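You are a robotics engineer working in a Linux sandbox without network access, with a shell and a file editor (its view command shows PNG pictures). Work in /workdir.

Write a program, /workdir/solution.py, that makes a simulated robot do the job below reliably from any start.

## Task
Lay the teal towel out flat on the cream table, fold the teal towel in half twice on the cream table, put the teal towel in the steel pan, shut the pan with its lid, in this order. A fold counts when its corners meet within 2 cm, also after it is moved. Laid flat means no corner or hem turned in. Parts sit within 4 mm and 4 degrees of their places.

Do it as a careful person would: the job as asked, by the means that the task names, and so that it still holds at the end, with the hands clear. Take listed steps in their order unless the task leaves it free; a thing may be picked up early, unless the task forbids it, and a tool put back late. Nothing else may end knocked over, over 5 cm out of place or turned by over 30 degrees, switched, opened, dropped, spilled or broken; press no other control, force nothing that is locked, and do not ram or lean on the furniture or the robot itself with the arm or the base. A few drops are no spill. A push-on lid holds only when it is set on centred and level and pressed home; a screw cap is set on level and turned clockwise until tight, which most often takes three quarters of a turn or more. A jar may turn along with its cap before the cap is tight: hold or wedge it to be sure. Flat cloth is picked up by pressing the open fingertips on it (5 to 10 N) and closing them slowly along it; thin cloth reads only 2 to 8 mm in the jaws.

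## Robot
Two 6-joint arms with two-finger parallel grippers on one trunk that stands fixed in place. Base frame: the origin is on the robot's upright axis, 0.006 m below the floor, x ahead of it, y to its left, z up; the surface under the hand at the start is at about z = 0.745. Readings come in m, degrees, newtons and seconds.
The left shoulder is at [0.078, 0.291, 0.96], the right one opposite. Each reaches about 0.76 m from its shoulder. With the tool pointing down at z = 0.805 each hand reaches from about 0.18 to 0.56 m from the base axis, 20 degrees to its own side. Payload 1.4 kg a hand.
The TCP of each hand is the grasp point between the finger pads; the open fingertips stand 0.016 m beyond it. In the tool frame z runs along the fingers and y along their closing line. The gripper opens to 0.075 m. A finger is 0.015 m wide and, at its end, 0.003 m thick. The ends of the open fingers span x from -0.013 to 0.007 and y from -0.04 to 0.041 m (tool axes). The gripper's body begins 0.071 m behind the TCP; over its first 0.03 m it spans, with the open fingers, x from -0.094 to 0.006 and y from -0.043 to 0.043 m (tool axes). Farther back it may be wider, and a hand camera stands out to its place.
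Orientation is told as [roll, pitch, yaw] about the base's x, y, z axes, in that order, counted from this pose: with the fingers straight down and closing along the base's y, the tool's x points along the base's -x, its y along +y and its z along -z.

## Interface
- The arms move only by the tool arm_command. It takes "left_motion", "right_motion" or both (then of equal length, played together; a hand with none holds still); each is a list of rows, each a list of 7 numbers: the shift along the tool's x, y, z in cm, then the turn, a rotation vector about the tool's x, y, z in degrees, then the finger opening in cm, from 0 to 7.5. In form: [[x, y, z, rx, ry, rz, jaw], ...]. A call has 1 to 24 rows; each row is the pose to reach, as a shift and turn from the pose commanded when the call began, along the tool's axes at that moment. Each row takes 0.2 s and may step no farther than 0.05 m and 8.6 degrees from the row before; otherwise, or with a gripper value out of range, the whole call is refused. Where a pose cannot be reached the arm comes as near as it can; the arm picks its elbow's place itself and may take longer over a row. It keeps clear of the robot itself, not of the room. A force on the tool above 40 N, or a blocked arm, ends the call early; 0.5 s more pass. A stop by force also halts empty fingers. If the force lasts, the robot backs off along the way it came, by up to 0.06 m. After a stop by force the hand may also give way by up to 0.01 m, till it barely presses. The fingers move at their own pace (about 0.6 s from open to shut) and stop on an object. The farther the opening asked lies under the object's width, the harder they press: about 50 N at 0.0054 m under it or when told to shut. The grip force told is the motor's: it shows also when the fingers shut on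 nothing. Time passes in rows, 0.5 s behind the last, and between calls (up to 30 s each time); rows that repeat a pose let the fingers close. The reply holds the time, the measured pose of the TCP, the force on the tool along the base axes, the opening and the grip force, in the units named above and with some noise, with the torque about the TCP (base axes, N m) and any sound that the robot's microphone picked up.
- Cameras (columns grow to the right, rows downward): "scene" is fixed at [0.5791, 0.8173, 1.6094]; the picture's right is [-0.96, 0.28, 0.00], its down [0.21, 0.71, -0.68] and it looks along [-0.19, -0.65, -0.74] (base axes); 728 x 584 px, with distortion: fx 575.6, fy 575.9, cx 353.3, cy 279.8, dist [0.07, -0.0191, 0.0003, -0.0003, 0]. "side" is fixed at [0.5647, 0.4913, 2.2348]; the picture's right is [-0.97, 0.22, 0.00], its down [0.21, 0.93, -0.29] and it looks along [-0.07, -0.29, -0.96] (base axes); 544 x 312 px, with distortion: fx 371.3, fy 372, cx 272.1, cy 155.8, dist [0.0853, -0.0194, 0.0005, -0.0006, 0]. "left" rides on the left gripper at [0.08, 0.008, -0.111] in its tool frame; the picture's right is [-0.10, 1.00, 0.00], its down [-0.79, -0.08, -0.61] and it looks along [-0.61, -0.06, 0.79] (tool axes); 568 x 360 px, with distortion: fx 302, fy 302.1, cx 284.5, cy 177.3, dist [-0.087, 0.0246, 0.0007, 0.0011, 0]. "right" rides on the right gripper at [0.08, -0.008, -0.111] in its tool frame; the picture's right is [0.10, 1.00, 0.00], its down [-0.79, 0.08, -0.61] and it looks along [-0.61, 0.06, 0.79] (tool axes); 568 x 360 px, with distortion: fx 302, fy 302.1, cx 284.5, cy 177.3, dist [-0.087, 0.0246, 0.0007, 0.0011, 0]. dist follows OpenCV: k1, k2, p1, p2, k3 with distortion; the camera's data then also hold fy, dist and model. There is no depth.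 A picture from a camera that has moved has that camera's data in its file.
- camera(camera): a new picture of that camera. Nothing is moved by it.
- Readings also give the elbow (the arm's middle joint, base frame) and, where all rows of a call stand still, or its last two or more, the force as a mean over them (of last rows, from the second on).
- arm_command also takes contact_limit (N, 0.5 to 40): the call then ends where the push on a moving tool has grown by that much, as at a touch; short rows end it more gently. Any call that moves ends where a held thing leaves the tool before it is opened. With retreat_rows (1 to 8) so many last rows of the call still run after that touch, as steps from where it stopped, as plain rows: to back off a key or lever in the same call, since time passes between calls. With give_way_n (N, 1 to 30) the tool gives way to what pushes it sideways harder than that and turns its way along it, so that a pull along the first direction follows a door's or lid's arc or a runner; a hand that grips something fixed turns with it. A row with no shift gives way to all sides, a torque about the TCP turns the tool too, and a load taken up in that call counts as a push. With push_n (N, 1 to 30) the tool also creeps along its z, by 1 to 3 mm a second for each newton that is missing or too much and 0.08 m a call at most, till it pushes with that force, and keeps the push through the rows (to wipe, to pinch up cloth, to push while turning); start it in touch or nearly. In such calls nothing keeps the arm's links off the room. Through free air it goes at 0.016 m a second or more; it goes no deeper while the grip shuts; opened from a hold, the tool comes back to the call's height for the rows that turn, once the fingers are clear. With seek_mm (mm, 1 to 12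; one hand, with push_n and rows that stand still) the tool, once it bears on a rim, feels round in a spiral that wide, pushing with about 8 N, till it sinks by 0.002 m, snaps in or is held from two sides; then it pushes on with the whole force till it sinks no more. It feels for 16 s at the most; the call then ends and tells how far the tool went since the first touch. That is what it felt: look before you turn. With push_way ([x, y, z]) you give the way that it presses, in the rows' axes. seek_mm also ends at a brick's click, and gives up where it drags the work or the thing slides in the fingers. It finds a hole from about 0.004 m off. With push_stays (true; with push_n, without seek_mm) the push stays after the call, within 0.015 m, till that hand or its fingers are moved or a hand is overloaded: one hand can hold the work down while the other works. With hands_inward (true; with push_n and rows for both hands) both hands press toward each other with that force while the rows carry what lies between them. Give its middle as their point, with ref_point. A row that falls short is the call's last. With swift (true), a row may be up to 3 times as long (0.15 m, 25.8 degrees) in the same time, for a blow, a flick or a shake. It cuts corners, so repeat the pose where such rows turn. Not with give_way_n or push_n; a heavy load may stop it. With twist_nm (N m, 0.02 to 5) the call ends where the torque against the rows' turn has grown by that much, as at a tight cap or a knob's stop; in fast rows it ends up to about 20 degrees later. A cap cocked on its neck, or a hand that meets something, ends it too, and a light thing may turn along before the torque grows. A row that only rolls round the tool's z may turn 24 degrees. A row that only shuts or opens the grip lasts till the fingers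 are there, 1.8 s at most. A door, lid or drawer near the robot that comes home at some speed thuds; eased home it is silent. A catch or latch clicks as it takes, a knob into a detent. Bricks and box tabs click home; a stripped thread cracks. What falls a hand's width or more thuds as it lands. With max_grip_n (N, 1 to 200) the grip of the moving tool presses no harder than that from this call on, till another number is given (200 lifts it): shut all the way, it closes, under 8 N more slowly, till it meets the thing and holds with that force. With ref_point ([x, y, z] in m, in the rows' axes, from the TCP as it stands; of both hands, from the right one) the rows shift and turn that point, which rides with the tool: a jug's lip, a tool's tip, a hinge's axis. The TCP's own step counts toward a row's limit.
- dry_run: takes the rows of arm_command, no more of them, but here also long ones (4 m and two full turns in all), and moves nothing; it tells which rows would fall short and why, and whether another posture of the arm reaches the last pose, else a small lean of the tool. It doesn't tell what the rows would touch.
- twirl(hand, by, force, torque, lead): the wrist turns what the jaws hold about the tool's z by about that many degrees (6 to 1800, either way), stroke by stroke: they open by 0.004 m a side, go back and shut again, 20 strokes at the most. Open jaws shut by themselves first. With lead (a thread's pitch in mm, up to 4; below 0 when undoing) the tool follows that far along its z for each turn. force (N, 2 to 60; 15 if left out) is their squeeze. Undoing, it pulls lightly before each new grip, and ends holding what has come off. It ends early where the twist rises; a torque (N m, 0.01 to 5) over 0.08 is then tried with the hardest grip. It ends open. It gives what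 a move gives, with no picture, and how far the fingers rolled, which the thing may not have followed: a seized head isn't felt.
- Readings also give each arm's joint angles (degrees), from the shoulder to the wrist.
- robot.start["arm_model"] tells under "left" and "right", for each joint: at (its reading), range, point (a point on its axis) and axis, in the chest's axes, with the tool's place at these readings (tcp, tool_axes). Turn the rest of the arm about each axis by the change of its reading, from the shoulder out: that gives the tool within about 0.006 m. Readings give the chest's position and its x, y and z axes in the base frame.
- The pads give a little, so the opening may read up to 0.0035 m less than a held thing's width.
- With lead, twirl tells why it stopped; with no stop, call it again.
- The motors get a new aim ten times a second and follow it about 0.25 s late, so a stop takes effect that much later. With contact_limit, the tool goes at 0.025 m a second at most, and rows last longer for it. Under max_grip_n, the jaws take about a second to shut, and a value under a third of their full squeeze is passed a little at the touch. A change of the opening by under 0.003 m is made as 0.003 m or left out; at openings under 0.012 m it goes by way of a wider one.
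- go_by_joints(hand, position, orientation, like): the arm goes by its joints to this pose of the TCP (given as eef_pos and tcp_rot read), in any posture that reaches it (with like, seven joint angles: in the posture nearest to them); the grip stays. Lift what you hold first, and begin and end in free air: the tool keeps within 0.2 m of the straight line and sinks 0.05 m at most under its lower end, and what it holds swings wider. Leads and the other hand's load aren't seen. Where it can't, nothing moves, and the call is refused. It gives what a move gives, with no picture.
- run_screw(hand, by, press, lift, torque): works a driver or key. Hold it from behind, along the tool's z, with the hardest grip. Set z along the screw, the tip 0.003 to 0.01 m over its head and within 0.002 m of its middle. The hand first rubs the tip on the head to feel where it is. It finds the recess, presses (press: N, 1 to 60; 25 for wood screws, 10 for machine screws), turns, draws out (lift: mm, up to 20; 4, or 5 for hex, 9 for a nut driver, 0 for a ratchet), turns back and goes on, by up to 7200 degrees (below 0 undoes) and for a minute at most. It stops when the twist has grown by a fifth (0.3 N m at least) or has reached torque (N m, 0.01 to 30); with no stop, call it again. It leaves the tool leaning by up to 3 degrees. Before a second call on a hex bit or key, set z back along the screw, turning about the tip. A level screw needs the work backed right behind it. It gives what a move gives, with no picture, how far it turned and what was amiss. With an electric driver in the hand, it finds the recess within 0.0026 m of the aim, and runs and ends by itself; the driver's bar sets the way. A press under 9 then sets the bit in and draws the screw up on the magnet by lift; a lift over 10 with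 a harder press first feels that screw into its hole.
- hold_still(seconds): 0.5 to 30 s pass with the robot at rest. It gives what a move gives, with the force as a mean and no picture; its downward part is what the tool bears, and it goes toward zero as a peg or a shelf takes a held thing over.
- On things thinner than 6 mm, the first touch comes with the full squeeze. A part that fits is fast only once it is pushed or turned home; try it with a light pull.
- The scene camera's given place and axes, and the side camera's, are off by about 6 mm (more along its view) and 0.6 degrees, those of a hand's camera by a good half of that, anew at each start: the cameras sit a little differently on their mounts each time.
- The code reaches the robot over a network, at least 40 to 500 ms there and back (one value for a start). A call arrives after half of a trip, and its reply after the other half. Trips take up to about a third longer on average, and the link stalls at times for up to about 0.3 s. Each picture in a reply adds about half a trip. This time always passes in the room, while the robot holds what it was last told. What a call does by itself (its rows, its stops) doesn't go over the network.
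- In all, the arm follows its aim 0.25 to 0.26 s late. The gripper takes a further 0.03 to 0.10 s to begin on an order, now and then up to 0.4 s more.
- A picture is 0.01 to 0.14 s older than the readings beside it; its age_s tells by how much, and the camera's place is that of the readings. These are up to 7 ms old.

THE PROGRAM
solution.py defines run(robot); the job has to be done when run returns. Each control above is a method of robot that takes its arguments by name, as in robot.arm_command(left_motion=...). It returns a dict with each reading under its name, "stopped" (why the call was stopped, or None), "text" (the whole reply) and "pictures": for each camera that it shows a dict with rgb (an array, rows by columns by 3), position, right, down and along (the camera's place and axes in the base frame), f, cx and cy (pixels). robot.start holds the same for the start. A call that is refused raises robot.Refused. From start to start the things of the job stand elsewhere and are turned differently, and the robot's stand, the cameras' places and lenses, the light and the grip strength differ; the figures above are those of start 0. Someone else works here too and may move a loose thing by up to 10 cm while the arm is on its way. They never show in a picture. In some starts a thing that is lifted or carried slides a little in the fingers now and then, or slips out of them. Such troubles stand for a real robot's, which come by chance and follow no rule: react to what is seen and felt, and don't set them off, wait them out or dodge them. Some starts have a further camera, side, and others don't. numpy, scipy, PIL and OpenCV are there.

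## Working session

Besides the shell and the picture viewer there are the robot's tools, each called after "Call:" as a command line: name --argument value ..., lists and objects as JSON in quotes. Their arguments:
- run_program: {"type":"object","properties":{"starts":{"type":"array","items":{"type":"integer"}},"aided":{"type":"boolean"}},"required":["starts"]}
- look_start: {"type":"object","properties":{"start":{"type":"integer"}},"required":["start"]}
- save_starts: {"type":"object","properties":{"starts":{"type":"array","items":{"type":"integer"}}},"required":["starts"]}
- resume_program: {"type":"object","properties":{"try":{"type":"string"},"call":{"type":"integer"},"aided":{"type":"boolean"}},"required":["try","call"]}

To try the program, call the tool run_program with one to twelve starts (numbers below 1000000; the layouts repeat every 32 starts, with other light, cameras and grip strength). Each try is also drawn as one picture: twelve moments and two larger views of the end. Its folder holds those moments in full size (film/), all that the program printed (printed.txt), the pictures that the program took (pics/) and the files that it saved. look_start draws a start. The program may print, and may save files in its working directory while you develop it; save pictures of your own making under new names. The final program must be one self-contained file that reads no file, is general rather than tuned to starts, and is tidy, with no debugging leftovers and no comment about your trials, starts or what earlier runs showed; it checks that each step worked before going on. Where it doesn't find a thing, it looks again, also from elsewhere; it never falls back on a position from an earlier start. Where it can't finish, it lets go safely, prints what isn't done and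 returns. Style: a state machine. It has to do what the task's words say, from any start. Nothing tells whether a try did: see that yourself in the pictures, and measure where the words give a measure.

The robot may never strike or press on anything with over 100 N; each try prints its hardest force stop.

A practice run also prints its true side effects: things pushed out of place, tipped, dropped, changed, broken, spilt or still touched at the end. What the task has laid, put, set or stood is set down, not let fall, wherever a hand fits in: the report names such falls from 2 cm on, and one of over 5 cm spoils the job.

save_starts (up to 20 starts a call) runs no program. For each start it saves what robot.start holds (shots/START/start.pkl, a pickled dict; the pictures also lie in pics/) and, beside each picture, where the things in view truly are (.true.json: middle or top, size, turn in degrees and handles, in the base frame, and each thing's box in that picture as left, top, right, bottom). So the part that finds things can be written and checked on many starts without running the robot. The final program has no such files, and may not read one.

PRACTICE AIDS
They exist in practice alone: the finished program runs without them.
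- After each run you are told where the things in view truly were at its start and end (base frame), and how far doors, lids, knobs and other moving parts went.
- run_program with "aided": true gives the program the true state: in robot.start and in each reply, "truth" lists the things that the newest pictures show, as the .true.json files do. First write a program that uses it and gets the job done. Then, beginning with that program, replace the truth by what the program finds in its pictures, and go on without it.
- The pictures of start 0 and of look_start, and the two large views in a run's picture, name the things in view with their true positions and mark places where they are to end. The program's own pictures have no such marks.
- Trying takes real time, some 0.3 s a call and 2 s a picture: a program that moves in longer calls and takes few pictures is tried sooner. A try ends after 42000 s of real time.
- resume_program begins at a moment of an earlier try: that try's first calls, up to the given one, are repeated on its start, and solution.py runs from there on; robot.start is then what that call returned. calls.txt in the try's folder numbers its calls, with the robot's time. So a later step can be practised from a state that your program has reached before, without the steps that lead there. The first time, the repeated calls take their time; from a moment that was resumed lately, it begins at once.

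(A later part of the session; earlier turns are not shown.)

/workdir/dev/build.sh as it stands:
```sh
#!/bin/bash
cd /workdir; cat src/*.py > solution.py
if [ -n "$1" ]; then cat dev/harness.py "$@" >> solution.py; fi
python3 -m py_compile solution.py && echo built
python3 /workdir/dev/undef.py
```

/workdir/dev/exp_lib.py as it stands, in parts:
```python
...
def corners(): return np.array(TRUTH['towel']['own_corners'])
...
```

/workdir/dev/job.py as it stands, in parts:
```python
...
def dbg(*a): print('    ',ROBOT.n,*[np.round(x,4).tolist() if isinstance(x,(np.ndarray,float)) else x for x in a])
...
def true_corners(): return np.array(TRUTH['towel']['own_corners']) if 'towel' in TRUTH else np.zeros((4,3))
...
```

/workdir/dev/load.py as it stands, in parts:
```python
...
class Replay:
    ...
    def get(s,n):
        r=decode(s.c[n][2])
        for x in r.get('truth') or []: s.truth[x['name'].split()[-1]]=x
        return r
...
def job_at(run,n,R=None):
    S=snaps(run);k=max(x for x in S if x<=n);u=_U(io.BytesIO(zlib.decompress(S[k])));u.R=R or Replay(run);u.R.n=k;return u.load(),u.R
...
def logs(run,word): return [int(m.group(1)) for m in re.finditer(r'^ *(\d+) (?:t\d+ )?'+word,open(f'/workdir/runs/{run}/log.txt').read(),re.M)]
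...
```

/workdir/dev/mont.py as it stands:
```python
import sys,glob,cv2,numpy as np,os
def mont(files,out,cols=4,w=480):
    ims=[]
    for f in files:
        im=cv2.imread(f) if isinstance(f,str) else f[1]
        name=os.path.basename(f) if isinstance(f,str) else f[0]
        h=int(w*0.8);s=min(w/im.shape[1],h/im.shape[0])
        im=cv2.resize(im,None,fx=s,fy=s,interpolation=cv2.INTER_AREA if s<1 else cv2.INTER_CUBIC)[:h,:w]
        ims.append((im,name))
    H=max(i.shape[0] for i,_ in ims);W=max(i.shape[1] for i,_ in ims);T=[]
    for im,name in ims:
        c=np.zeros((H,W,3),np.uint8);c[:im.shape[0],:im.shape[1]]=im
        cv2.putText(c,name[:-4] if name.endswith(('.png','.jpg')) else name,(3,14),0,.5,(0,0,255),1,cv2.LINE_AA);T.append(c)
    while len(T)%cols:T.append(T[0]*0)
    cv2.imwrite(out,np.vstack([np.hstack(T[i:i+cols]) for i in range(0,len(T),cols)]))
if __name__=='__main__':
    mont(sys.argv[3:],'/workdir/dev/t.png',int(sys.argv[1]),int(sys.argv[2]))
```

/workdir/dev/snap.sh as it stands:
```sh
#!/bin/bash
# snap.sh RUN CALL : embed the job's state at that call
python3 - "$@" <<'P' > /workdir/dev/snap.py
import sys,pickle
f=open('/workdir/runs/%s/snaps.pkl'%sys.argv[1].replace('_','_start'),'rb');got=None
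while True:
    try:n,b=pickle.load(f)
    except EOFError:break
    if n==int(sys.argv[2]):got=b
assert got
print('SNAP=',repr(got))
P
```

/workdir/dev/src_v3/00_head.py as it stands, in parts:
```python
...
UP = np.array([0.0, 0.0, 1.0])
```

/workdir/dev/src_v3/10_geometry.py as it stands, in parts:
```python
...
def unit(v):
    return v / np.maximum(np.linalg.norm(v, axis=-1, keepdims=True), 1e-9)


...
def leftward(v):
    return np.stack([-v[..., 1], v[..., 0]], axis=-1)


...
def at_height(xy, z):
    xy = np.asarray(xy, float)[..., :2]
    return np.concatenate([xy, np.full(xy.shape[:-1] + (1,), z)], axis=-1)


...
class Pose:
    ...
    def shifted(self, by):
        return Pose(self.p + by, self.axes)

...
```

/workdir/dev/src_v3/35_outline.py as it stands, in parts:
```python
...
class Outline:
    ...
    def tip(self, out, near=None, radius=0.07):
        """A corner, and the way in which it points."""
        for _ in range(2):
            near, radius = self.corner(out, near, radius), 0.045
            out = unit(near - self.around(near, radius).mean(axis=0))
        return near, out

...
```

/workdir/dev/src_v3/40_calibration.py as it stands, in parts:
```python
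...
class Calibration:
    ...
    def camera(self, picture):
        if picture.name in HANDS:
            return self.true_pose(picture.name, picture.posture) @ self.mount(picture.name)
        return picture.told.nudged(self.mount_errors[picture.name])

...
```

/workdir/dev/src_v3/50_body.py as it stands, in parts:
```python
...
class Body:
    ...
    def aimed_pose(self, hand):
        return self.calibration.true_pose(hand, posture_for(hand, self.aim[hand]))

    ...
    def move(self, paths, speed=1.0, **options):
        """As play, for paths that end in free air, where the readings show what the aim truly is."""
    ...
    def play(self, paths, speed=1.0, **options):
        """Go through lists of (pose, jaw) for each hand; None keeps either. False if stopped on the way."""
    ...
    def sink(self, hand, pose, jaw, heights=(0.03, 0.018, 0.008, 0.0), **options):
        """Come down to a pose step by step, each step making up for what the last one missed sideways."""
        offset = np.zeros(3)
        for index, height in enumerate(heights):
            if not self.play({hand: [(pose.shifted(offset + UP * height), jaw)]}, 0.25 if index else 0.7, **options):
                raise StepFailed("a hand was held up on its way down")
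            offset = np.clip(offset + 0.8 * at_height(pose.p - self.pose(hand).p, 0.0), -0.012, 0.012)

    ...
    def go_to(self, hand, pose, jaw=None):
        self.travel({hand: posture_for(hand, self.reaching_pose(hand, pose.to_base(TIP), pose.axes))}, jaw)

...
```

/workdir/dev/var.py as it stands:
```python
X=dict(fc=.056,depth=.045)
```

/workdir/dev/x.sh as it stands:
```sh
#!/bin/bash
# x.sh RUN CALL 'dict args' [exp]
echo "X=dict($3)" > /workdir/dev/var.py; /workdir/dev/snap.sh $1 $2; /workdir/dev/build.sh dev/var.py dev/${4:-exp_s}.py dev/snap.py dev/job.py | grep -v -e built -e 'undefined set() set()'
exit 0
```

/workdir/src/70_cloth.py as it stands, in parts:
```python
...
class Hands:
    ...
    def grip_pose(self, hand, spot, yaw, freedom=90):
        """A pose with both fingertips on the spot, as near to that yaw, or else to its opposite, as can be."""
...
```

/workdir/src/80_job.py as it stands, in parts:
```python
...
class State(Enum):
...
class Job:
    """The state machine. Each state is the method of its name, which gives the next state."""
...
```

View /workdir/dev/t.png

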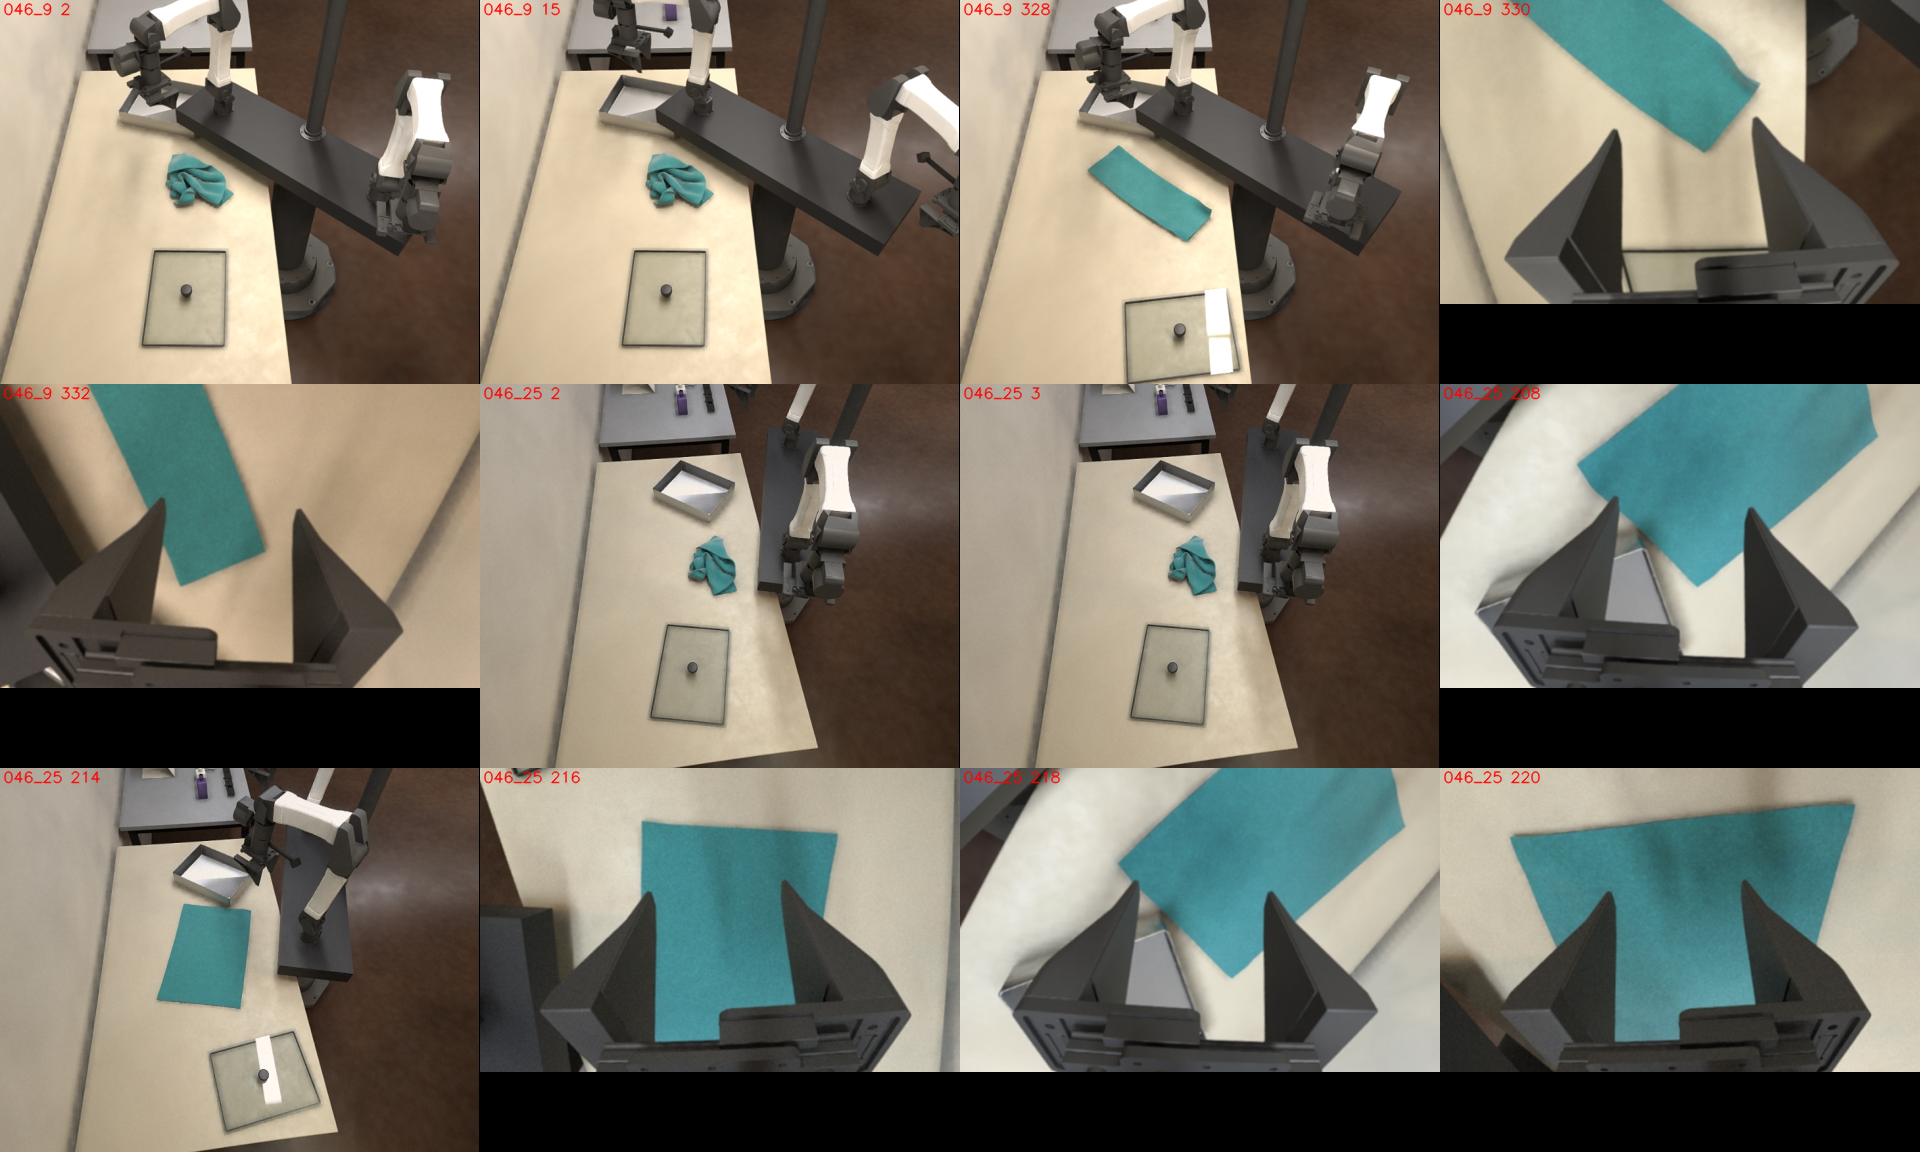

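```bash
cd /workdir && for s in 4 11 28; do echo == $s; grep -E " shape " runs/046_start$s/log.txt | grep -E "area 0.(09|1)" | sed -E 's/ \[\[.*//' | cut -c1-170 | head -12; done; cat dev/t12.py
```

```text
== 4
     175 shape [427, 122] yaw -3 area 0.127 size [303, 447] w [280, 255] l [443, 434] ang [103, 93, 96, 131] rag 40 | open 0.97
     185 shape [444, 118] yaw -1 area 0.129 size [297, 452] w [289, 254] l [446, 445] ang [100, 96, 99, 123] rag 33 | open 1.0
     225 shape [427, 132] yaw -2 area 0.127 size [300, 445] w [279, 265] l [440, 433] ang [103, 97, 100, 122] rag 28 | open 0.99
     235 shape [444, 126] yaw -1 area 0.129 size [295, 457] w [288, 266] l [444, 448] ang [101, 96, 99, 110] rag 18 | open 1.0
     275 shape [422, 133] yaw -1 area 0.127 size [300, 448] w [248, 286] l [443, 421] ang [126, 92, 101, 133] rag 34 | open 0.97
     285 shape [445, 133] yaw 1 area 0.128 size [301, 450] w [253, 280] l [447, 440] ang [114, 94, 97, 126] rag 25 | open 0.98
     325 shape [415, 128] yaw -2 area 0.121 size [286, 446] w [259, 272] l [442, 441] ang [101, 93, 96, 103] rag 17 | open 0.93
     335 shape [437, 125] yaw -2 area 0.124 size [289, 455] w [268, 274] l [447, 450] ang [104, 97, 97, 96] rag 9 | open 0.97
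     375 shape [419, 127] yaw -2 area 0.126 size [295, 451] w [279, 261] l [440, 436] ang [103, 91, 104, 101] rag 24 | open 0.98
     385 shape [433, 127] yaw -1 area 0.131 size [296, 455] w [290, 290] l [444, 441] ang [96, 95, 102, 105] rag 4 | open 1.0
     537 shape [408, 141] yaw 2 area 0.129 size [299, 448] w [288, 291] l [443, 432] ang [99, 101, 93, 104] rag 7 | open 0.99
== 11
     164 shape [383, -10] yaw 9 area 0.117 size [289, 465] w [219, 286] l [445, 433] ang [98, 119, 85, 97] rag 23 | open 0.9
     174 shape [397, -6] yaw 12 area 0.124 size [298, 455] w [231, 291] l [441, 432] ang [126, 116, 98, 96] rag 33 | open 0.96
     222 shape [388, -1] yaw 8 area 0.115 size [296, 453] w [224, 292] l [451, 429] ang [106, 101, 92, 98] rag 12 | open 0.89
     232 shape [406, 3] yaw 10 area 0.120 size [296, 451] w [234, 291] l [447, 427] ang [111, 119, 101, 94] rag 20 | open 0.93
     270 shape [382, -2] yaw 9 area 0.116 size [295, 448] w [225, 291] l [442, 435] ang [109, 113, 96, 97] rag 10 | open 0.89
     280 shape [401, 1] yaw 11 area 0.120 size [295, 448] w [238, 289] l [441, 434] ang [127, 103, 100, 101] rag 10 | open 0.93
     319 shape [401, -2] yaw 5 area 0.125 size [294, 454] w [254, 291] l [446, 436] ang [105, 107, 84, 99] rag 13 | open 0.97
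     329 shape [418, 3] yaw 8 area 0.131 size [299, 451] w [291, 291] l [445, 440] ang [108, 105, 90, 100] rag 5 | open 1.0
== 28
     163 shape [426, 33] yaw -4 area 0.113 size [276, 451] w [247, 267] l [428, 436] ang [86, 118, 104, 96] rag 21 | open 0.89
     173 shape [438, 34] yaw -1 area 0.125 size [296, 453] w [290, 274] l [443, 451] ang [77, 100, 105, 95] rag 11 | open 0.97
     213 shape [428, 21] yaw -0 area 0.129 size [302, 453] w [287, 292] l [440, 442] ang [99, 104, 111, 95] rag 7 | open 1.0
     503 shape [412, 29] yaw -2 area 0.101 size [298, 432] w [294, 310] l [423, 284] ang [88, 106, 64, 156] rag 15 | open 0.81
     543 shape [411, 21] yaw -5 area 0.127 size [296, 451] w [287, 288] l [439, 441] ang [94, 97, 99, 105] rag 12 | open 0.99
     827 shape [364, 79] yaw 5 area 0.100 size [300, 447] w [165, 294] l [425, 440] ang [127, 114, 96, 103] rag 23 | open 0.78
     865 shape [377, 61] yaw 16 area 0.098 size [294, 454] w [141, 289] l [456, 439] ang [124, 73, 99, 103] rag 26 | open 0.75
     906 shape [380, 42] yaw 3 area 0.093 size [277, 472] w [176, 274] l [459, 418] ang [101, 80, 105, 105] rag 26 | open 0.72
     957 shape [336, 52] yaw 13 area 0.098 size [296, 461] w [151, 289] l [459, 426] ang [162, 82, 103, 107] rag 26 | open 0.74
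     1008 shape [367, 47] yaw 7 area 0.103 size [297, 459] w [198, 293] l [445, 391] ang [124, 117, 106, 107] rag 24 | open 0.79
exec(open('/workdir/dev/load.py').read())
# t12.py cols w run_start:endcall ... : ortho views of an inspection
def inspection(run,end,R=None):
    lo=max(n for n in logs(run,'INSPECT') if n<end)
    job,R=job_at(run,lo,R);P=pics(R,job.body,lo+1,end);return job,R,P
def ortho(p,z,c,half=(.2,.27),cell=.001):
    X,Y=np.meshgrid(np.arange(half[0],-half[0],-cell),np.arange(half[1],-half[1],-cell),indexing='ij')
    g=np.stack([X+c[0],Y+c[1]],-1);px=p.project(at_height(g,z));im=sample(p.rgb,px)
    return np.ascontiguousarray(im.clip(0,255).astype(np.uint8)),lambda q:np.round(np.stack([half[1]-(np.asarray(q)[...,1]-c[1]),half[0]-(np.asarray(q)[...,0]-c[0])],-1)/cell).astype(int)
if __name__=='__main__':
  ims=[]
  for a in sys.argv[3:]:
    run,end=a.split(':');run=run.replace('_','_start');job,R,P=inspection(run,int(end))
    z=job.scene.table_z+CLOTH/2*2**job.folds
    o=Outline(P,z,job.site.p,.65,True);s=Shape(o,job.site.yaw)
    for p in P[:3]:
        im,f=ortho(p,z,s.centre,(.12 if job.folds else .18,.26))
        for q in f(o.rim): cv2.circle(im,q.tolist(),0,(255,0,0),-1)
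        for q in f(np.array(R.truth['towel']['own_corners'])) if 'towel' in R.truth else []: cv2.circle(im,q.tolist(),2,(255,255,0),-1)
        ims.append((f'{a} {p.name}',im[...,::-1].copy()))
  mont(ims,'/workdir/dev/t.png',int(sys.argv[1]),int(sys.argv[2]))
```

```bash
cd /workdir && python3 dev/t12.py 6 320 046_4:175 046_4:185 046_4:235 046_4:285 046_4:335 046_11:164 046_11:174 046_11:280 046_28:827 046_28:906
```

```text
(no output)
```

View /workdir/dev/t.png

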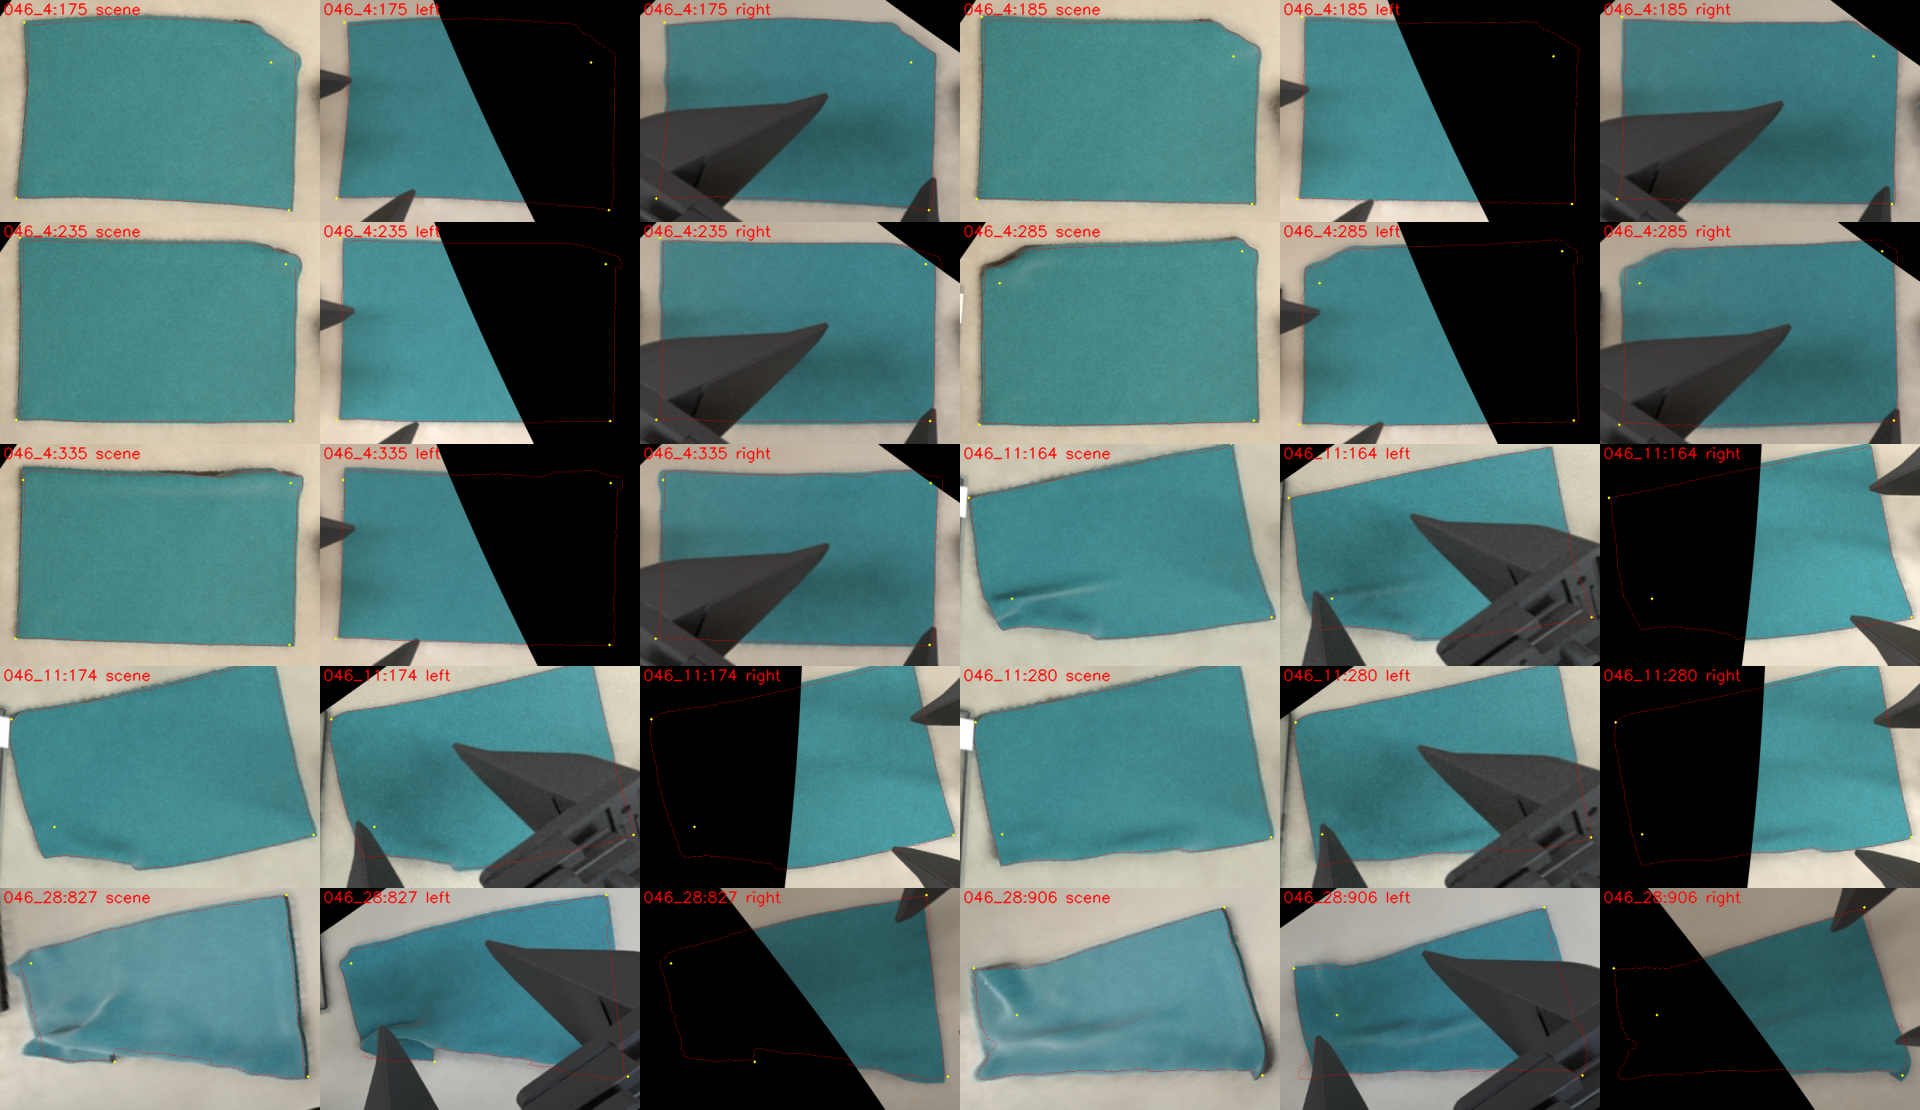

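```bash
cd /workdir && grep -E "fold2|GAP|gaps" runs/046_start28/log.txt | sed -E 's/shape \[[^]]*\] //' | cut -c1-220; grep -E "gaps" runs/046_start{2,3,4,29}/log.txt | sed -E 's/shape \[[^]]*\] //' | cut -c10-200; sed -n 100,135p src/10_geometry.py; python3 dev/t12.py 6 320 046_2:235 046_29:203 046_3:591 046_4:421 046_20:203 046_28:247
```

```text
     247 yaw -0 area 0.067 size [157, 474] w [150, 140] l [462, 440] ang [100, 69, 133, 105] rag 10 | gaps [10, 0, 4] [12, -1, 3] at [[406, 242, 4], [404, -204, 3]]
     265 fold2 0 0.27 depth 14 aside 41 open 0.004
     273 yaw -3 area 0.036 size [159, 245] w [137, 155] l [242, 224] ang [140, 85, 99, 99] rag 10 | GAP 22 [[-12, -5, 3], [1, -6, 8], [9, -2, 14], [2, 12, 20]] at [431, 35]
     577 yaw -1 area 0.067 size [158, 468] w [149, 144] l [456, 440] ang [101, 81, 130, 103] rag 10 | gaps [10, -6, 6] [8, -4, 9] at [[418, 235, 12], [413, -208, 12]]
     595 fold2 0 0.27 depth 15 aside 46 open 0.004
     603 yaw -1 area 0.037 size [156, 268] w [140, 150] l [235, 242] ang [131, 110, 102, 107] rag 17 | GAP 22 [[-5, -5, 3], [3, -10, 11], [8, 5, 14], [-5, 10, 22]] at [419, 38]
start2/log.txt:     235 yaw 1 area 0.067 size [160, 466] w [131, 143] l [453, 443] ang [114, 138, 83, 103] rag 15 | gaps [-18, 7, 7] [8, -1, 9] at [[408, -70, 10], [408, 375, 10]]
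start3/log.txt:     591 yaw 1 area 0.066 size [157, 450] w [137, 147] l [439, 444] ang [100, 103, 119, 98] rag 9 | gaps [17, 0, 6] [8, 0, 10] at [[397, -71, 0], [397, 375, 0]]
start3/log.txt:     891 yaw 2 area 0.065 size [154, 453] w [144, 135] l [442, 444] ang [96, 92, 127, 101] rag 8 | gaps [8, 1, 6] [8, -3, 10] at [[411, -70, 0], [399, 377, 0]]
start4/log.txt:     421 yaw 0 area 0.067 size [157, 454] w [146, 135] l [443, 442] ang [103, 117, 86, 108] rag 13 | gaps [0, 0, 0] [7, -2, 5] at [[406, -105, 1], [411, 339, 6]]
start4/log.txt:     573 yaw 1 area 0.067 size [158, 454] w [147, 144] l [438, 438] ang [101, 127, 88, 108] rag 12 | gaps [13, 4, 3] [8, 1, 5] at [[411, -103, 4], [410, 339, 6]]
start29/log.txt:     203 yaw 7 area 0.065 size [154, 452] w [148, 139] l [447, 435] ang [100, 89, 106, 105] rag 7 | gaps [-13, -5, 8] [12, -3, 2] at [[448, -76, 11], [413, 365, 5]]
    return refined(rectangle(centre, angle, half)[[0, 1, 2, 3, 0]], 10)


def outside(place, half, points):
    """How far points lie outside a rectangle, seen from above; below zero if inside."""
    beyond = np.abs(place.from_base(at_height(points, place.p[2]))[..., :2]) - half
    return length(np.maximum(beyond, 0)) + np.minimum(beyond.max(axis=-1), 0)


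# ---------------------------------------------------------------- the robot's build

SHOULDER = {hand: np.array([0.06, 0.30 * SIDE[hand], 0.96]) for hand in HANDS}
SHOULDER_LINK, UPPER_ARM, WRIST_LINK = 0.02, 0.264, 0.074
FOREARM, FOREARM_BEND = np.hypot(0.245, 0.06), np.arctan2(0.06, 0.245)
WRIST_TO_TCP = np.array([0.044, 0.0, 0.1664])
FINGERTIP = 0.016
TIP = np.array([-0.003, 0.0, FINGERTIP])
JAW_OPEN = 0.075
TOOL_DOWN = np.diag([-1.0, 1.0, -1.0])
# A posture: swing of the arm, shoulder, elbow, wrist pitch, wrist sway, roll.
POSTURE_LOW = np.array([-140, -60, 33, -88, -80, -118]) * DEG
POSTURE_HIGH = np.array([140, 110, 168, 88, 80, 118]) * DEG
# Balls (x, y, z, radius) that fill the hand, in the tool's axes.
HAND_BALLS = np.array([
    [-0.006, 0, -0.005, 0.016], [-0.018, 0, -0.035, 0.028], [-0.025, 0, -0.075, 0.036],
    [-0.063, 0, -0.080, 0.036], [-0.044, 0.045, -0.078, 0.028], [-0.044, -0.045, -0.078, 0.028],
    [-0.044, 0, -0.120, 0.036], [-0.044, 0, -0.166, 0.042], [0.005, 0, -0.125, 0.016],
    [0.040, 0, -0.120, 0.016], [0.082, 0, -0.115, 0.026]])
FINGER = np.array([[0.009, -0.003, 0.018], [0.009, 0.006, 0.018], [-0.015, -0.003, 0.018], [-0.075, -0.003, -0.06],
                   [-0.004, -0.003, -0.072], [-0.004, 0.029, -0.072], [-0.004, 0.033, -0.055], [-0.075, 0.033, -0.06]])
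PALM = np.array([[-0.094, -0.065, -0.101], [0.002, 0.065, -0.059]])
DECK = np.array([[-0.08, -0.452, 0.80], [0.162, 0.452, 0.88]])
MAST = np.array([[-0.03, -0.03, 0.88], [0.03, 0.03, 1.45]])


def forward(hand, posture):
```

View /workdir/dev/t.png

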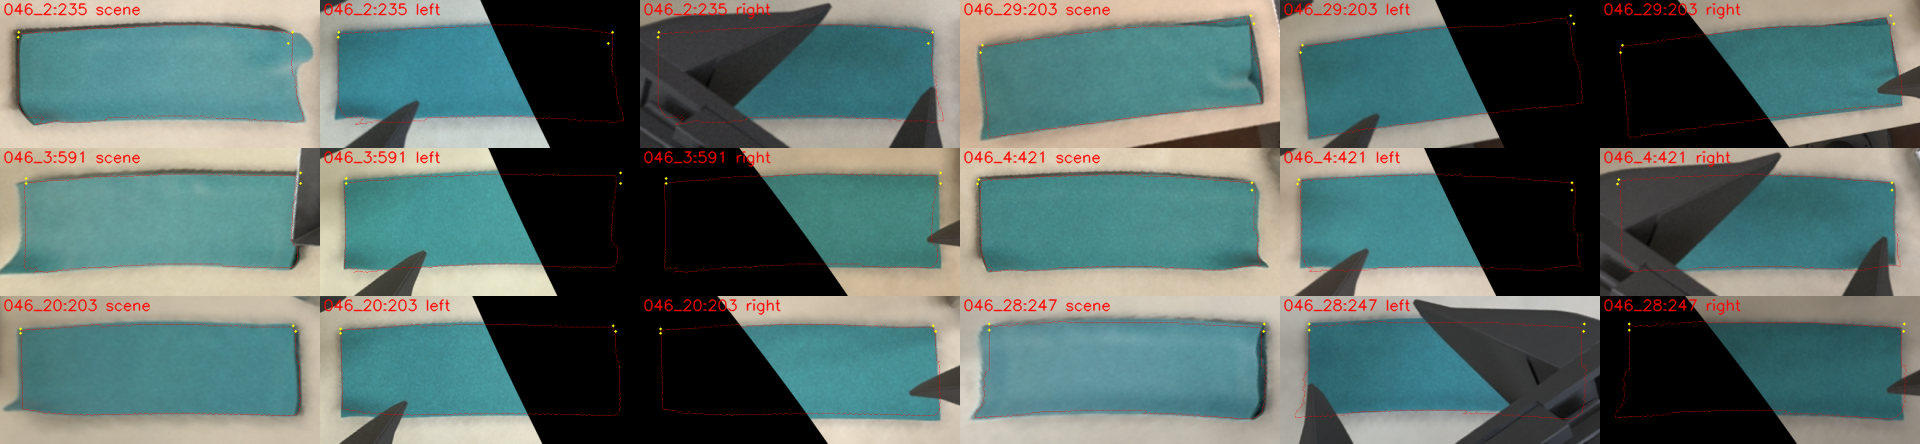

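```bash
cd /workdir && cat > dev/t36.py <<'E'
exec(open('/workdir/dev/load.py').read())
import sys
mm=lambda v:np.round(np.asarray(v)*1000).astype(int).tolist()
def tc(R,n): return np.array(next(x for k in range(n,0,-1) for x in R.c[k][2].get('truth') or [] if 'towel' in x['name'])['own_corners'])
for run in sum((runs(k) for k in sys.argv[1:]),[]):
  log=open(f'/workdir/runs/{run}/log.txt').read()
  for m in re.finditer(r'(\d+) fold2 (\S+) (\S+) depth (\S+) aside (\S+)',log):
    n=int(m[1]);n0=max(k for k in logs(run,'FOLD_AGAIN') if k<n);R=Replay(run);job,_=job_at(run,n0,R);b=job.body
    later=[k for k in logs(run,'INSPECT') if k>n]
    if not later: continue
    j2,_=job_at(run,later[0],R);tg=j2.corner
    if tg is None or later[0]>n+9: continue
    C=job.shape.corners;out=unit(C[1,1]-C[1,-1]);A=np.column_stack([-leftward(out),out])
    rel=next(k for k in range(n+1,n+9) if R.c[k][1].get('left_motion',[[0]])[-1][-1]>1)
    e=tc(R,later[0]);o=np.argsort(e[:,2]);e=e[o]
    if np.ptp(e[:,:2],axis=0).max()>.05: continue
    t=tc(R,n)[o];d=tc(R,rel-1)[o];b.readings=R.c[rel-1][2];tip=b.tip('left')
    goal=tg+leftward(out)*float(m[5])/1000+out*(np.clip(float(m[4])/1000,.01,.04)-.008)
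    hull=(t[:2,:2]@A);hull=np.array([hull[:,0].max(),hull[:,1].min()])
    print(f"{run[:3]}_{run[9:]:3} tgt-hull {mm(tg@A-hull)} tip-goal {mm((tip[:2]-goal)@A)} z{mm(tip[2]-job.scene.table_z)} depth {m[4]} aside {m[5]} L3-tip {mm((d[2,:2]-tip[:2])@A)} L4-L3 {mm((d[3,:2]-d[2,:2])@A)} end L3-tip {mm((e[2,:2]-tip[:2])@A)} L4-L3 {mm((e[3,:2]-e[2,:2])@A)} L2 moved {mm((e[1,:2]-t[1,:2])@A)} L3-hull {mm(e[2,:2]@A-hull)}")
E
python3 dev/t36.py 046 039
```

```text
046_11  tgt-hull [0, 3] tip-goal [1, 6] z26 depth 15 aside 49 L3-tip [45, -10] L4-L3 [-9, 8] end L3-tip [46, -21] L4-L3 [-7, 12] L2 moved [-1, -5] L3-hull [-2, -5]
046_15  tgt-hull [-4, 6] tip-goal [0, 8] z23 depth 12 aside 44 L3-tip [48, -9] L4-L3 [-7, 7] end L3-tip [48, -22] L4-L3 [-6, 11] L2 moved [-2, -4] L3-hull [1, -4]
046_19  tgt-hull [-1, 4] tip-goal [-1, 7] z24 depth 15 aside 46 L3-tip [43, -11] L4-L3 [-8, 7] end L3-tip [43, -26] L4-L3 [-8, 13] L2 moved [-3, -7] L3-hull [-4, -8]
046_2   tgt-hull [2, 5] tip-goal [-2, 11] z25 depth 14 aside 45 L3-tip [40, -17] L4-L3 [-8, 18] end L3-tip [43, -22] L4-L3 [-6, 7] L2 moved [-3, -10] L3-hull [-2, 0]
046_20  tgt-hull [-3, 5] tip-goal [1, 7] z25 depth 12 aside 45 L3-tip [42, -8] L4-L3 [-5, 6] end L3-tip [43, -18] L4-L3 [-6, 8] L2 moved [-1, -5] L3-hull [-4, -2]
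046_21  tgt-hull [0, 5] tip-goal [1, 6] z24 depth 14 aside 43 L3-tip [43, -7] L4-L3 [-9, 7] end L3-tip [45, -19] L4-L3 [-6, 10] L2 moved [-1, -5] L3-hull [4, -1]
046_28  tgt-hull [2, 8] tip-goal [1, 8] z24 depth 14 aside 41 L3-tip [43, -8] L4-L3 [-9, 8] end L3-tip [43, -26] L4-L3 [-7, 14] L2 moved [-3, -9] L3-hull [5, -5]
046_28  tgt-hull [3, 9] tip-goal [2, 9] z23 depth 15 aside 46 L3-tip [42, -9] L4-L3 [-6, 14] end L3-tip [44, -24] L4-L3 [-13, 5] L2 moved [-2, -14] L3-hull [3, 1]
046_29  tgt-hull [6, 8] tip-goal [1, 7] z24 depth 11 aside 46 L3-tip [50, -16] L4-L3 [-13, 6] end L3-tip [48, -22] L4-L3 [-10, 7] L2 moved [-1, -5] L3-hull [9, -4]
046_3   tgt-hull [-5, 5] tip-goal [-2, 6] z23 depth 14 aside 45 L3-tip [42, -11] L4-L3 [-10, 17] end L3-tip [44, -23] L4-L3 [-8, 17] L2 moved [0, -2] L3-hull [-7, -6]
046_3   tgt-hull [-5, 6] tip-goal [-1, 6] z22 depth 16 aside 48 L3-tip [43, -12] L4-L3 [-7, 13] end L3-tip [44, -23] L4-L3 [-7, 12] L2 moved [0, -3] L3-hull [-10, -3]
046_4   tgt-hull [-3, 1] tip-goal [1, 4] z26 depth 12 aside 44 L3-tip [44, -8] L4-L3 [-7, 8] end L3-tip [45, -20] L4-L3 [-6, 13] L2 moved [-1, -5] L3-hull [0, -11]Traceback (most recent call last):
  File "/workdir/dev/t36.py", line 17, in <module>
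    t=tc(R,n)[o];d=tc(R,rel-1)[o];b.readings=R.c[rel-1][2];tip=b.tip('left')
                                                               ~~~~~^^^^^^^^
  File "/workdir/src/50_body.py", line 62, in tip
    return self.pose(hand).to_base(TIP)
           ~~~~~~~~~^^^^^^
  File "/workdir/src/50_body.py", line 59, in pose
    return self.calibration.true_pose(hand, posture_for(hand, self.read_pose(hand)))
                                                              ~~~~~~~~~~~~~~^^^^^^
  File "/workdir/src/50_body.py", line 49, in read_pose
    spin = Rotation.from_euler("xyz", self.readings[hand + "_tcp_rot"], degrees=True).as_matrix()
                                      ~~~~~~~~~~~~~^^^^^^^^^^^^^^^^^^^
KeyError: 'left_tcp_rot'
```

```bash
cd /workdir && cat > dev/exp_e.py <<'E'
def _stow(self):
    body, hands, out = self.body, self.hands, -self.shape.along
    c=self.shape.corners[1,-1];z=self.scene.table_z;far=self.shape.across
    ROBOT.camera(camera='right');o=np.argsort(true_corners()[:,2])
    for h,d in ((.014,far),(.010,out),(.006,far),(.002,out),(-.003,far)):
        c0=true_corners()[o];spot=c0[3,:2]-.03*out-.03*far
        g=hands.grip_pose('right',spot,0)
        body.go_to('right',g.shifted(UP*.05),.012);body.sink('right',g.shifted(UP*h),.012,(.02,.01,0));t0=body.tip('right');c1=true_corners()[o]
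        body.play({'right':[(body.aimed_pose('right').shifted(at_height(d*.014,0)),None)]},.1);t1=body.tip('right')
        body.move({'right':[(body.aimed_pose('right').shifted(UP*.05),None)]},.3);ROBOT.camera(camera='right')
        dbg('stroke',h,mm(t0[2]-z),mm(t1-t0),'pressed',mm(c1-c0),'moved',mm(true_corners()[o]-c0))
    return State.RECOVER
Job.stow=_stow
MAX_T=2500;STOP_AT=('recover','fetch_lid','inspect')
E
dev/x.sh 046_11 391 '' exp_e
```

```text
(no output)
```

Call:
resume_program --try "046_start11" --call 391 --aided true

```text
start 11: the program ran to its end; ended at 723 s after 37 calls; force stops 0; side effects: none; picture: runs/053_start11/film.png
truly, at the start (base frame, m): teal towel middle [0.391, -0.135, 0.771], its own corners [[0.479, -0.072, 0.756], [0.402, -0.22, 0.753], [0.45, -0.175, 0.793], [0.278, -0.04, 0.753]], 26% lying open; cream table top [0.468, -0.143, 0.75], turned -99.0 degrees; steel pan top [0.409, -0.467, 0.754], turned 40.0 degrees; steel pan middle [0.409, -0.467, 0.78], turned 40.0 degrees; clear pan lid middle [0.476, 0.196, 0.77], turned -138.0 degrees
truly, at the end (base frame, m): teal towel middle [0.356, 0.127, 0.762], its own corners [[0.417, 0.017, 0.753], [0.423, 0.03, 0.769], [0.429, 0.016, 0.761], [0.43, 0.02, 0.756]], 26% lying open; cream table top [0.468, -0.143, 0.75], turned -99.0 degrees; steel pan top [0.409, -0.467, 0.754], turned 40.0 degrees; steel pan middle [0.409, -0.467, 0.78], turned 40.0 degrees; clear pan lid middle [0.372, 0.362, 0.77], turned -94.0 degrees
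```

```bash
cd /workdir && cat runs/053_start11/log.txt | cut -c1-240 | head -20
```

```text
1 t688 STOW 
     9 stroke 0.014 19 [8, 0, 0] pressed [[0, 0, 0], [0, 0, 0], [0, 0, 1], [-2, 1, 0]] moved [[8, 1, 0], [7, 2, 0], [8, 1, 0], [7, 1, 0]]
     16 stroke 0.01 18 [2, -3, 0] pressed [[0, 0, 0], [0, 0, 1], [0, 0, 1], [-1, 1, 0]] moved [[-2, -2, 0], [-2, -3, 0], [-2, -3, 0], [-2, -2, 0]]
     23 stroke 0.006 15 [5, 0, 1] pressed [[0, 0, 0], [0, 0, 1], [-1, 1, 1], [0, 1, 0]] moved [[4, 1, 0], [4, 2, 0], [4, 2, 0], [5, 2, 0]]
     30 stroke 0.002 16 [2, -3, 0] pressed [[-1, 0, 0], [-1, -1, 1], [-2, 0, 1], [-2, 0, 0]] moved [[-5, -6, 0], [-5, -7, 0], [-5, -6, 0], [-5, -6, 0]]
     37 stroke -0.003 14 [2, -1, 0] pressed [[0, 0, 0], [1, 0, 1], [-1, 0, 2], [0, 1, 0]] moved [[1, 1, 0], [2, 1, 0], [1, 0, 0], [2, 1, 0]]
37 stop at recover
real 83 cpu 1
```

```bash
cd /workdir && cat dev/t19.py; python3 dev/t19.py 046 | cut -c1-200
```

```text
exec(open('/workdir/dev/load.py').read())
f=lambda v:str((np.asarray(v)*1000).round().astype(int).tolist()).replace(' ','')
def corners_at(R,n):
    while not any('towel' in x['name'] for x in (R.c[n][2].get('truth') or [])) or R.c[n][0]!='camera': n-=1
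    return np.array(next(x for x in R.c[n][2]['truth'] if 'towel' in x['name'])['own_corners'])
if __name__=='__main__':
  for run in sum([runs(a) for a in sys.argv[1:]],[]):
    R=None
    for n in logs(run,'FOLD_ONCE'):
        e=[k for k in logs(run,'shape') if k>n]
        if not e:continue
        job,R=job_at(run,n,R);S=job.site;a=S.from_base(corners_at(R,n));b=S.from_base(corners_at(R,e[0]));o=[]
        for h in HANDS:
            k=np.argsort(-SIDE[h]*a[:,1])[:2];k=k[np.argsort(a[k,0])];u=unit(a[k[1]]-a[k[0]])
            ks=[j for j in range(n,e[0]) if 'push_n' in R.c[j][1] and h+'_motion' in R.c[j][1]]
            if not ks:continue
            t=[]
            for j in (ks[0],ks[-1]): job.body.readings=R.c[j][2];t.append((S.from_base(job.body.tip(h))-a[k].mean(0))@u)
            o.append(f'{h[0]} tip{f(t)} tilt{job.body.pose(h).axes[2,1]*np.sign(job.body.pose(h).axes[0,1])/DEG:.0f} lean{np.arccos(-job.body.pose(h).axes[2,2])/DEG:.0f} o{job.body.opening(h)*1000:.1f} top-bot{f(b[k[1]]-b[k[0]])}')
        print(run[:3],run[9:],n,*o)
046 11 329 l tip[-1,1] tilt1 lean1 o4.0 top-bot[9,3,9] r tip[-2,3] tilt2 lean2 o4.2 top-bot[13,3,4]
046 15 188 l tip[-3,0] tilt1 lean1 o4.1 top-bot[7,-3,5] r tip[-1,3] tilt1 lean2 o4.2 top-bot[9,2,5]
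046 19 446 l tip[-2,5] tilt2 lean2 o4.3 top-bot[9,0,5] r tip[-2,2] tilt2 lean2 o4.3 top-bot[14,-1,3]
046 2 198 l tip[0,3] tilt1 lean1 o3.8 top-bot[8,-1,9] r tip[-4,-3] tilt1 lean1 o3.8 top-bot[18,-7,-7]
046 20 166 l tip[-4,4] tilt1 lean2 o4.0 top-bot[7,0,5] r tip[-2,2] tilt1 lean1 o4.0 top-bot[9,4,2]
046 21 182 l tip[0,4] tilt1 lean1 o4.2 top-bot[9,1,6] r tip[-5,2] tilt2 lean2 o4.2 top-bot[8,1,5]
046 25 218 l tip[0,11] tilt2 lean7 o4.3 top-bot[-6,23,-6]
046 28 213 l tip[0,3] tilt1 lean1 o4.0 top-bot[10,0,4] r tip[-3,0] tilt1 lean1 o4.3 top-bot[12,-1,3]
046 28 543 l tip[0,2] tilt1 lean2 o4.3 top-bot[10,-6,6] r tip[-3,0] tilt0 lean1 o4.0 top-bot[8,-4,9]
046 29 168 l tip[-2,3] tilt1 lean2 o4.3 top-bot[12,-4,2] r tip[2,6] tilt1 lean1 o4.3 top-bot[-13,-4,8]
046 3 552 l tip[-1,4] tilt1 lean2 o4.0 top-bot[8,0,10] r tip[-6,-3] tilt1 lean1 o4.0 top-bot[17,0,6]
046 3 853 l tip[0,5] tilt1 lean2 o4.0 top-bot[8,-3,10] r tip[-3,0] tilt1 lean1 o4.0 top-bot[8,1,6]
046 4 385 l tip[0,6] tilt1 lean2 o4.1 top-bot[7,-2,5] r tip[-3,1] tilt1 lean1 o3.7 top-bot[12,0,0]
046 4 537 l tip[-1,4] tilt1 lean1 o4.1 top-bot[8,1,5] r tip[-1,4] tilt2 lean2 o3.7 top-bot[13,4,3]
046 9 296 l tip[2,5] tilt1 lean1 o4.0 top-bot[14,-1,0] r tip[-4,3] tilt1 lean2 o4.2 top-bot[10,2,4]
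046 9 463 l tip[2,5] tilt1 lean2 o4.2 top-bot[8,-1,3] r tip[-3,2] tilt1 lean1 o4.2 top-bot[10,1,6]
046 9 606 l tip[1,4] tilt1 lean1 o4.2 top-bot[9,0,3] r tip[-4,1] tilt1 lean1 o4.1 top-bot[11,0,6]
```

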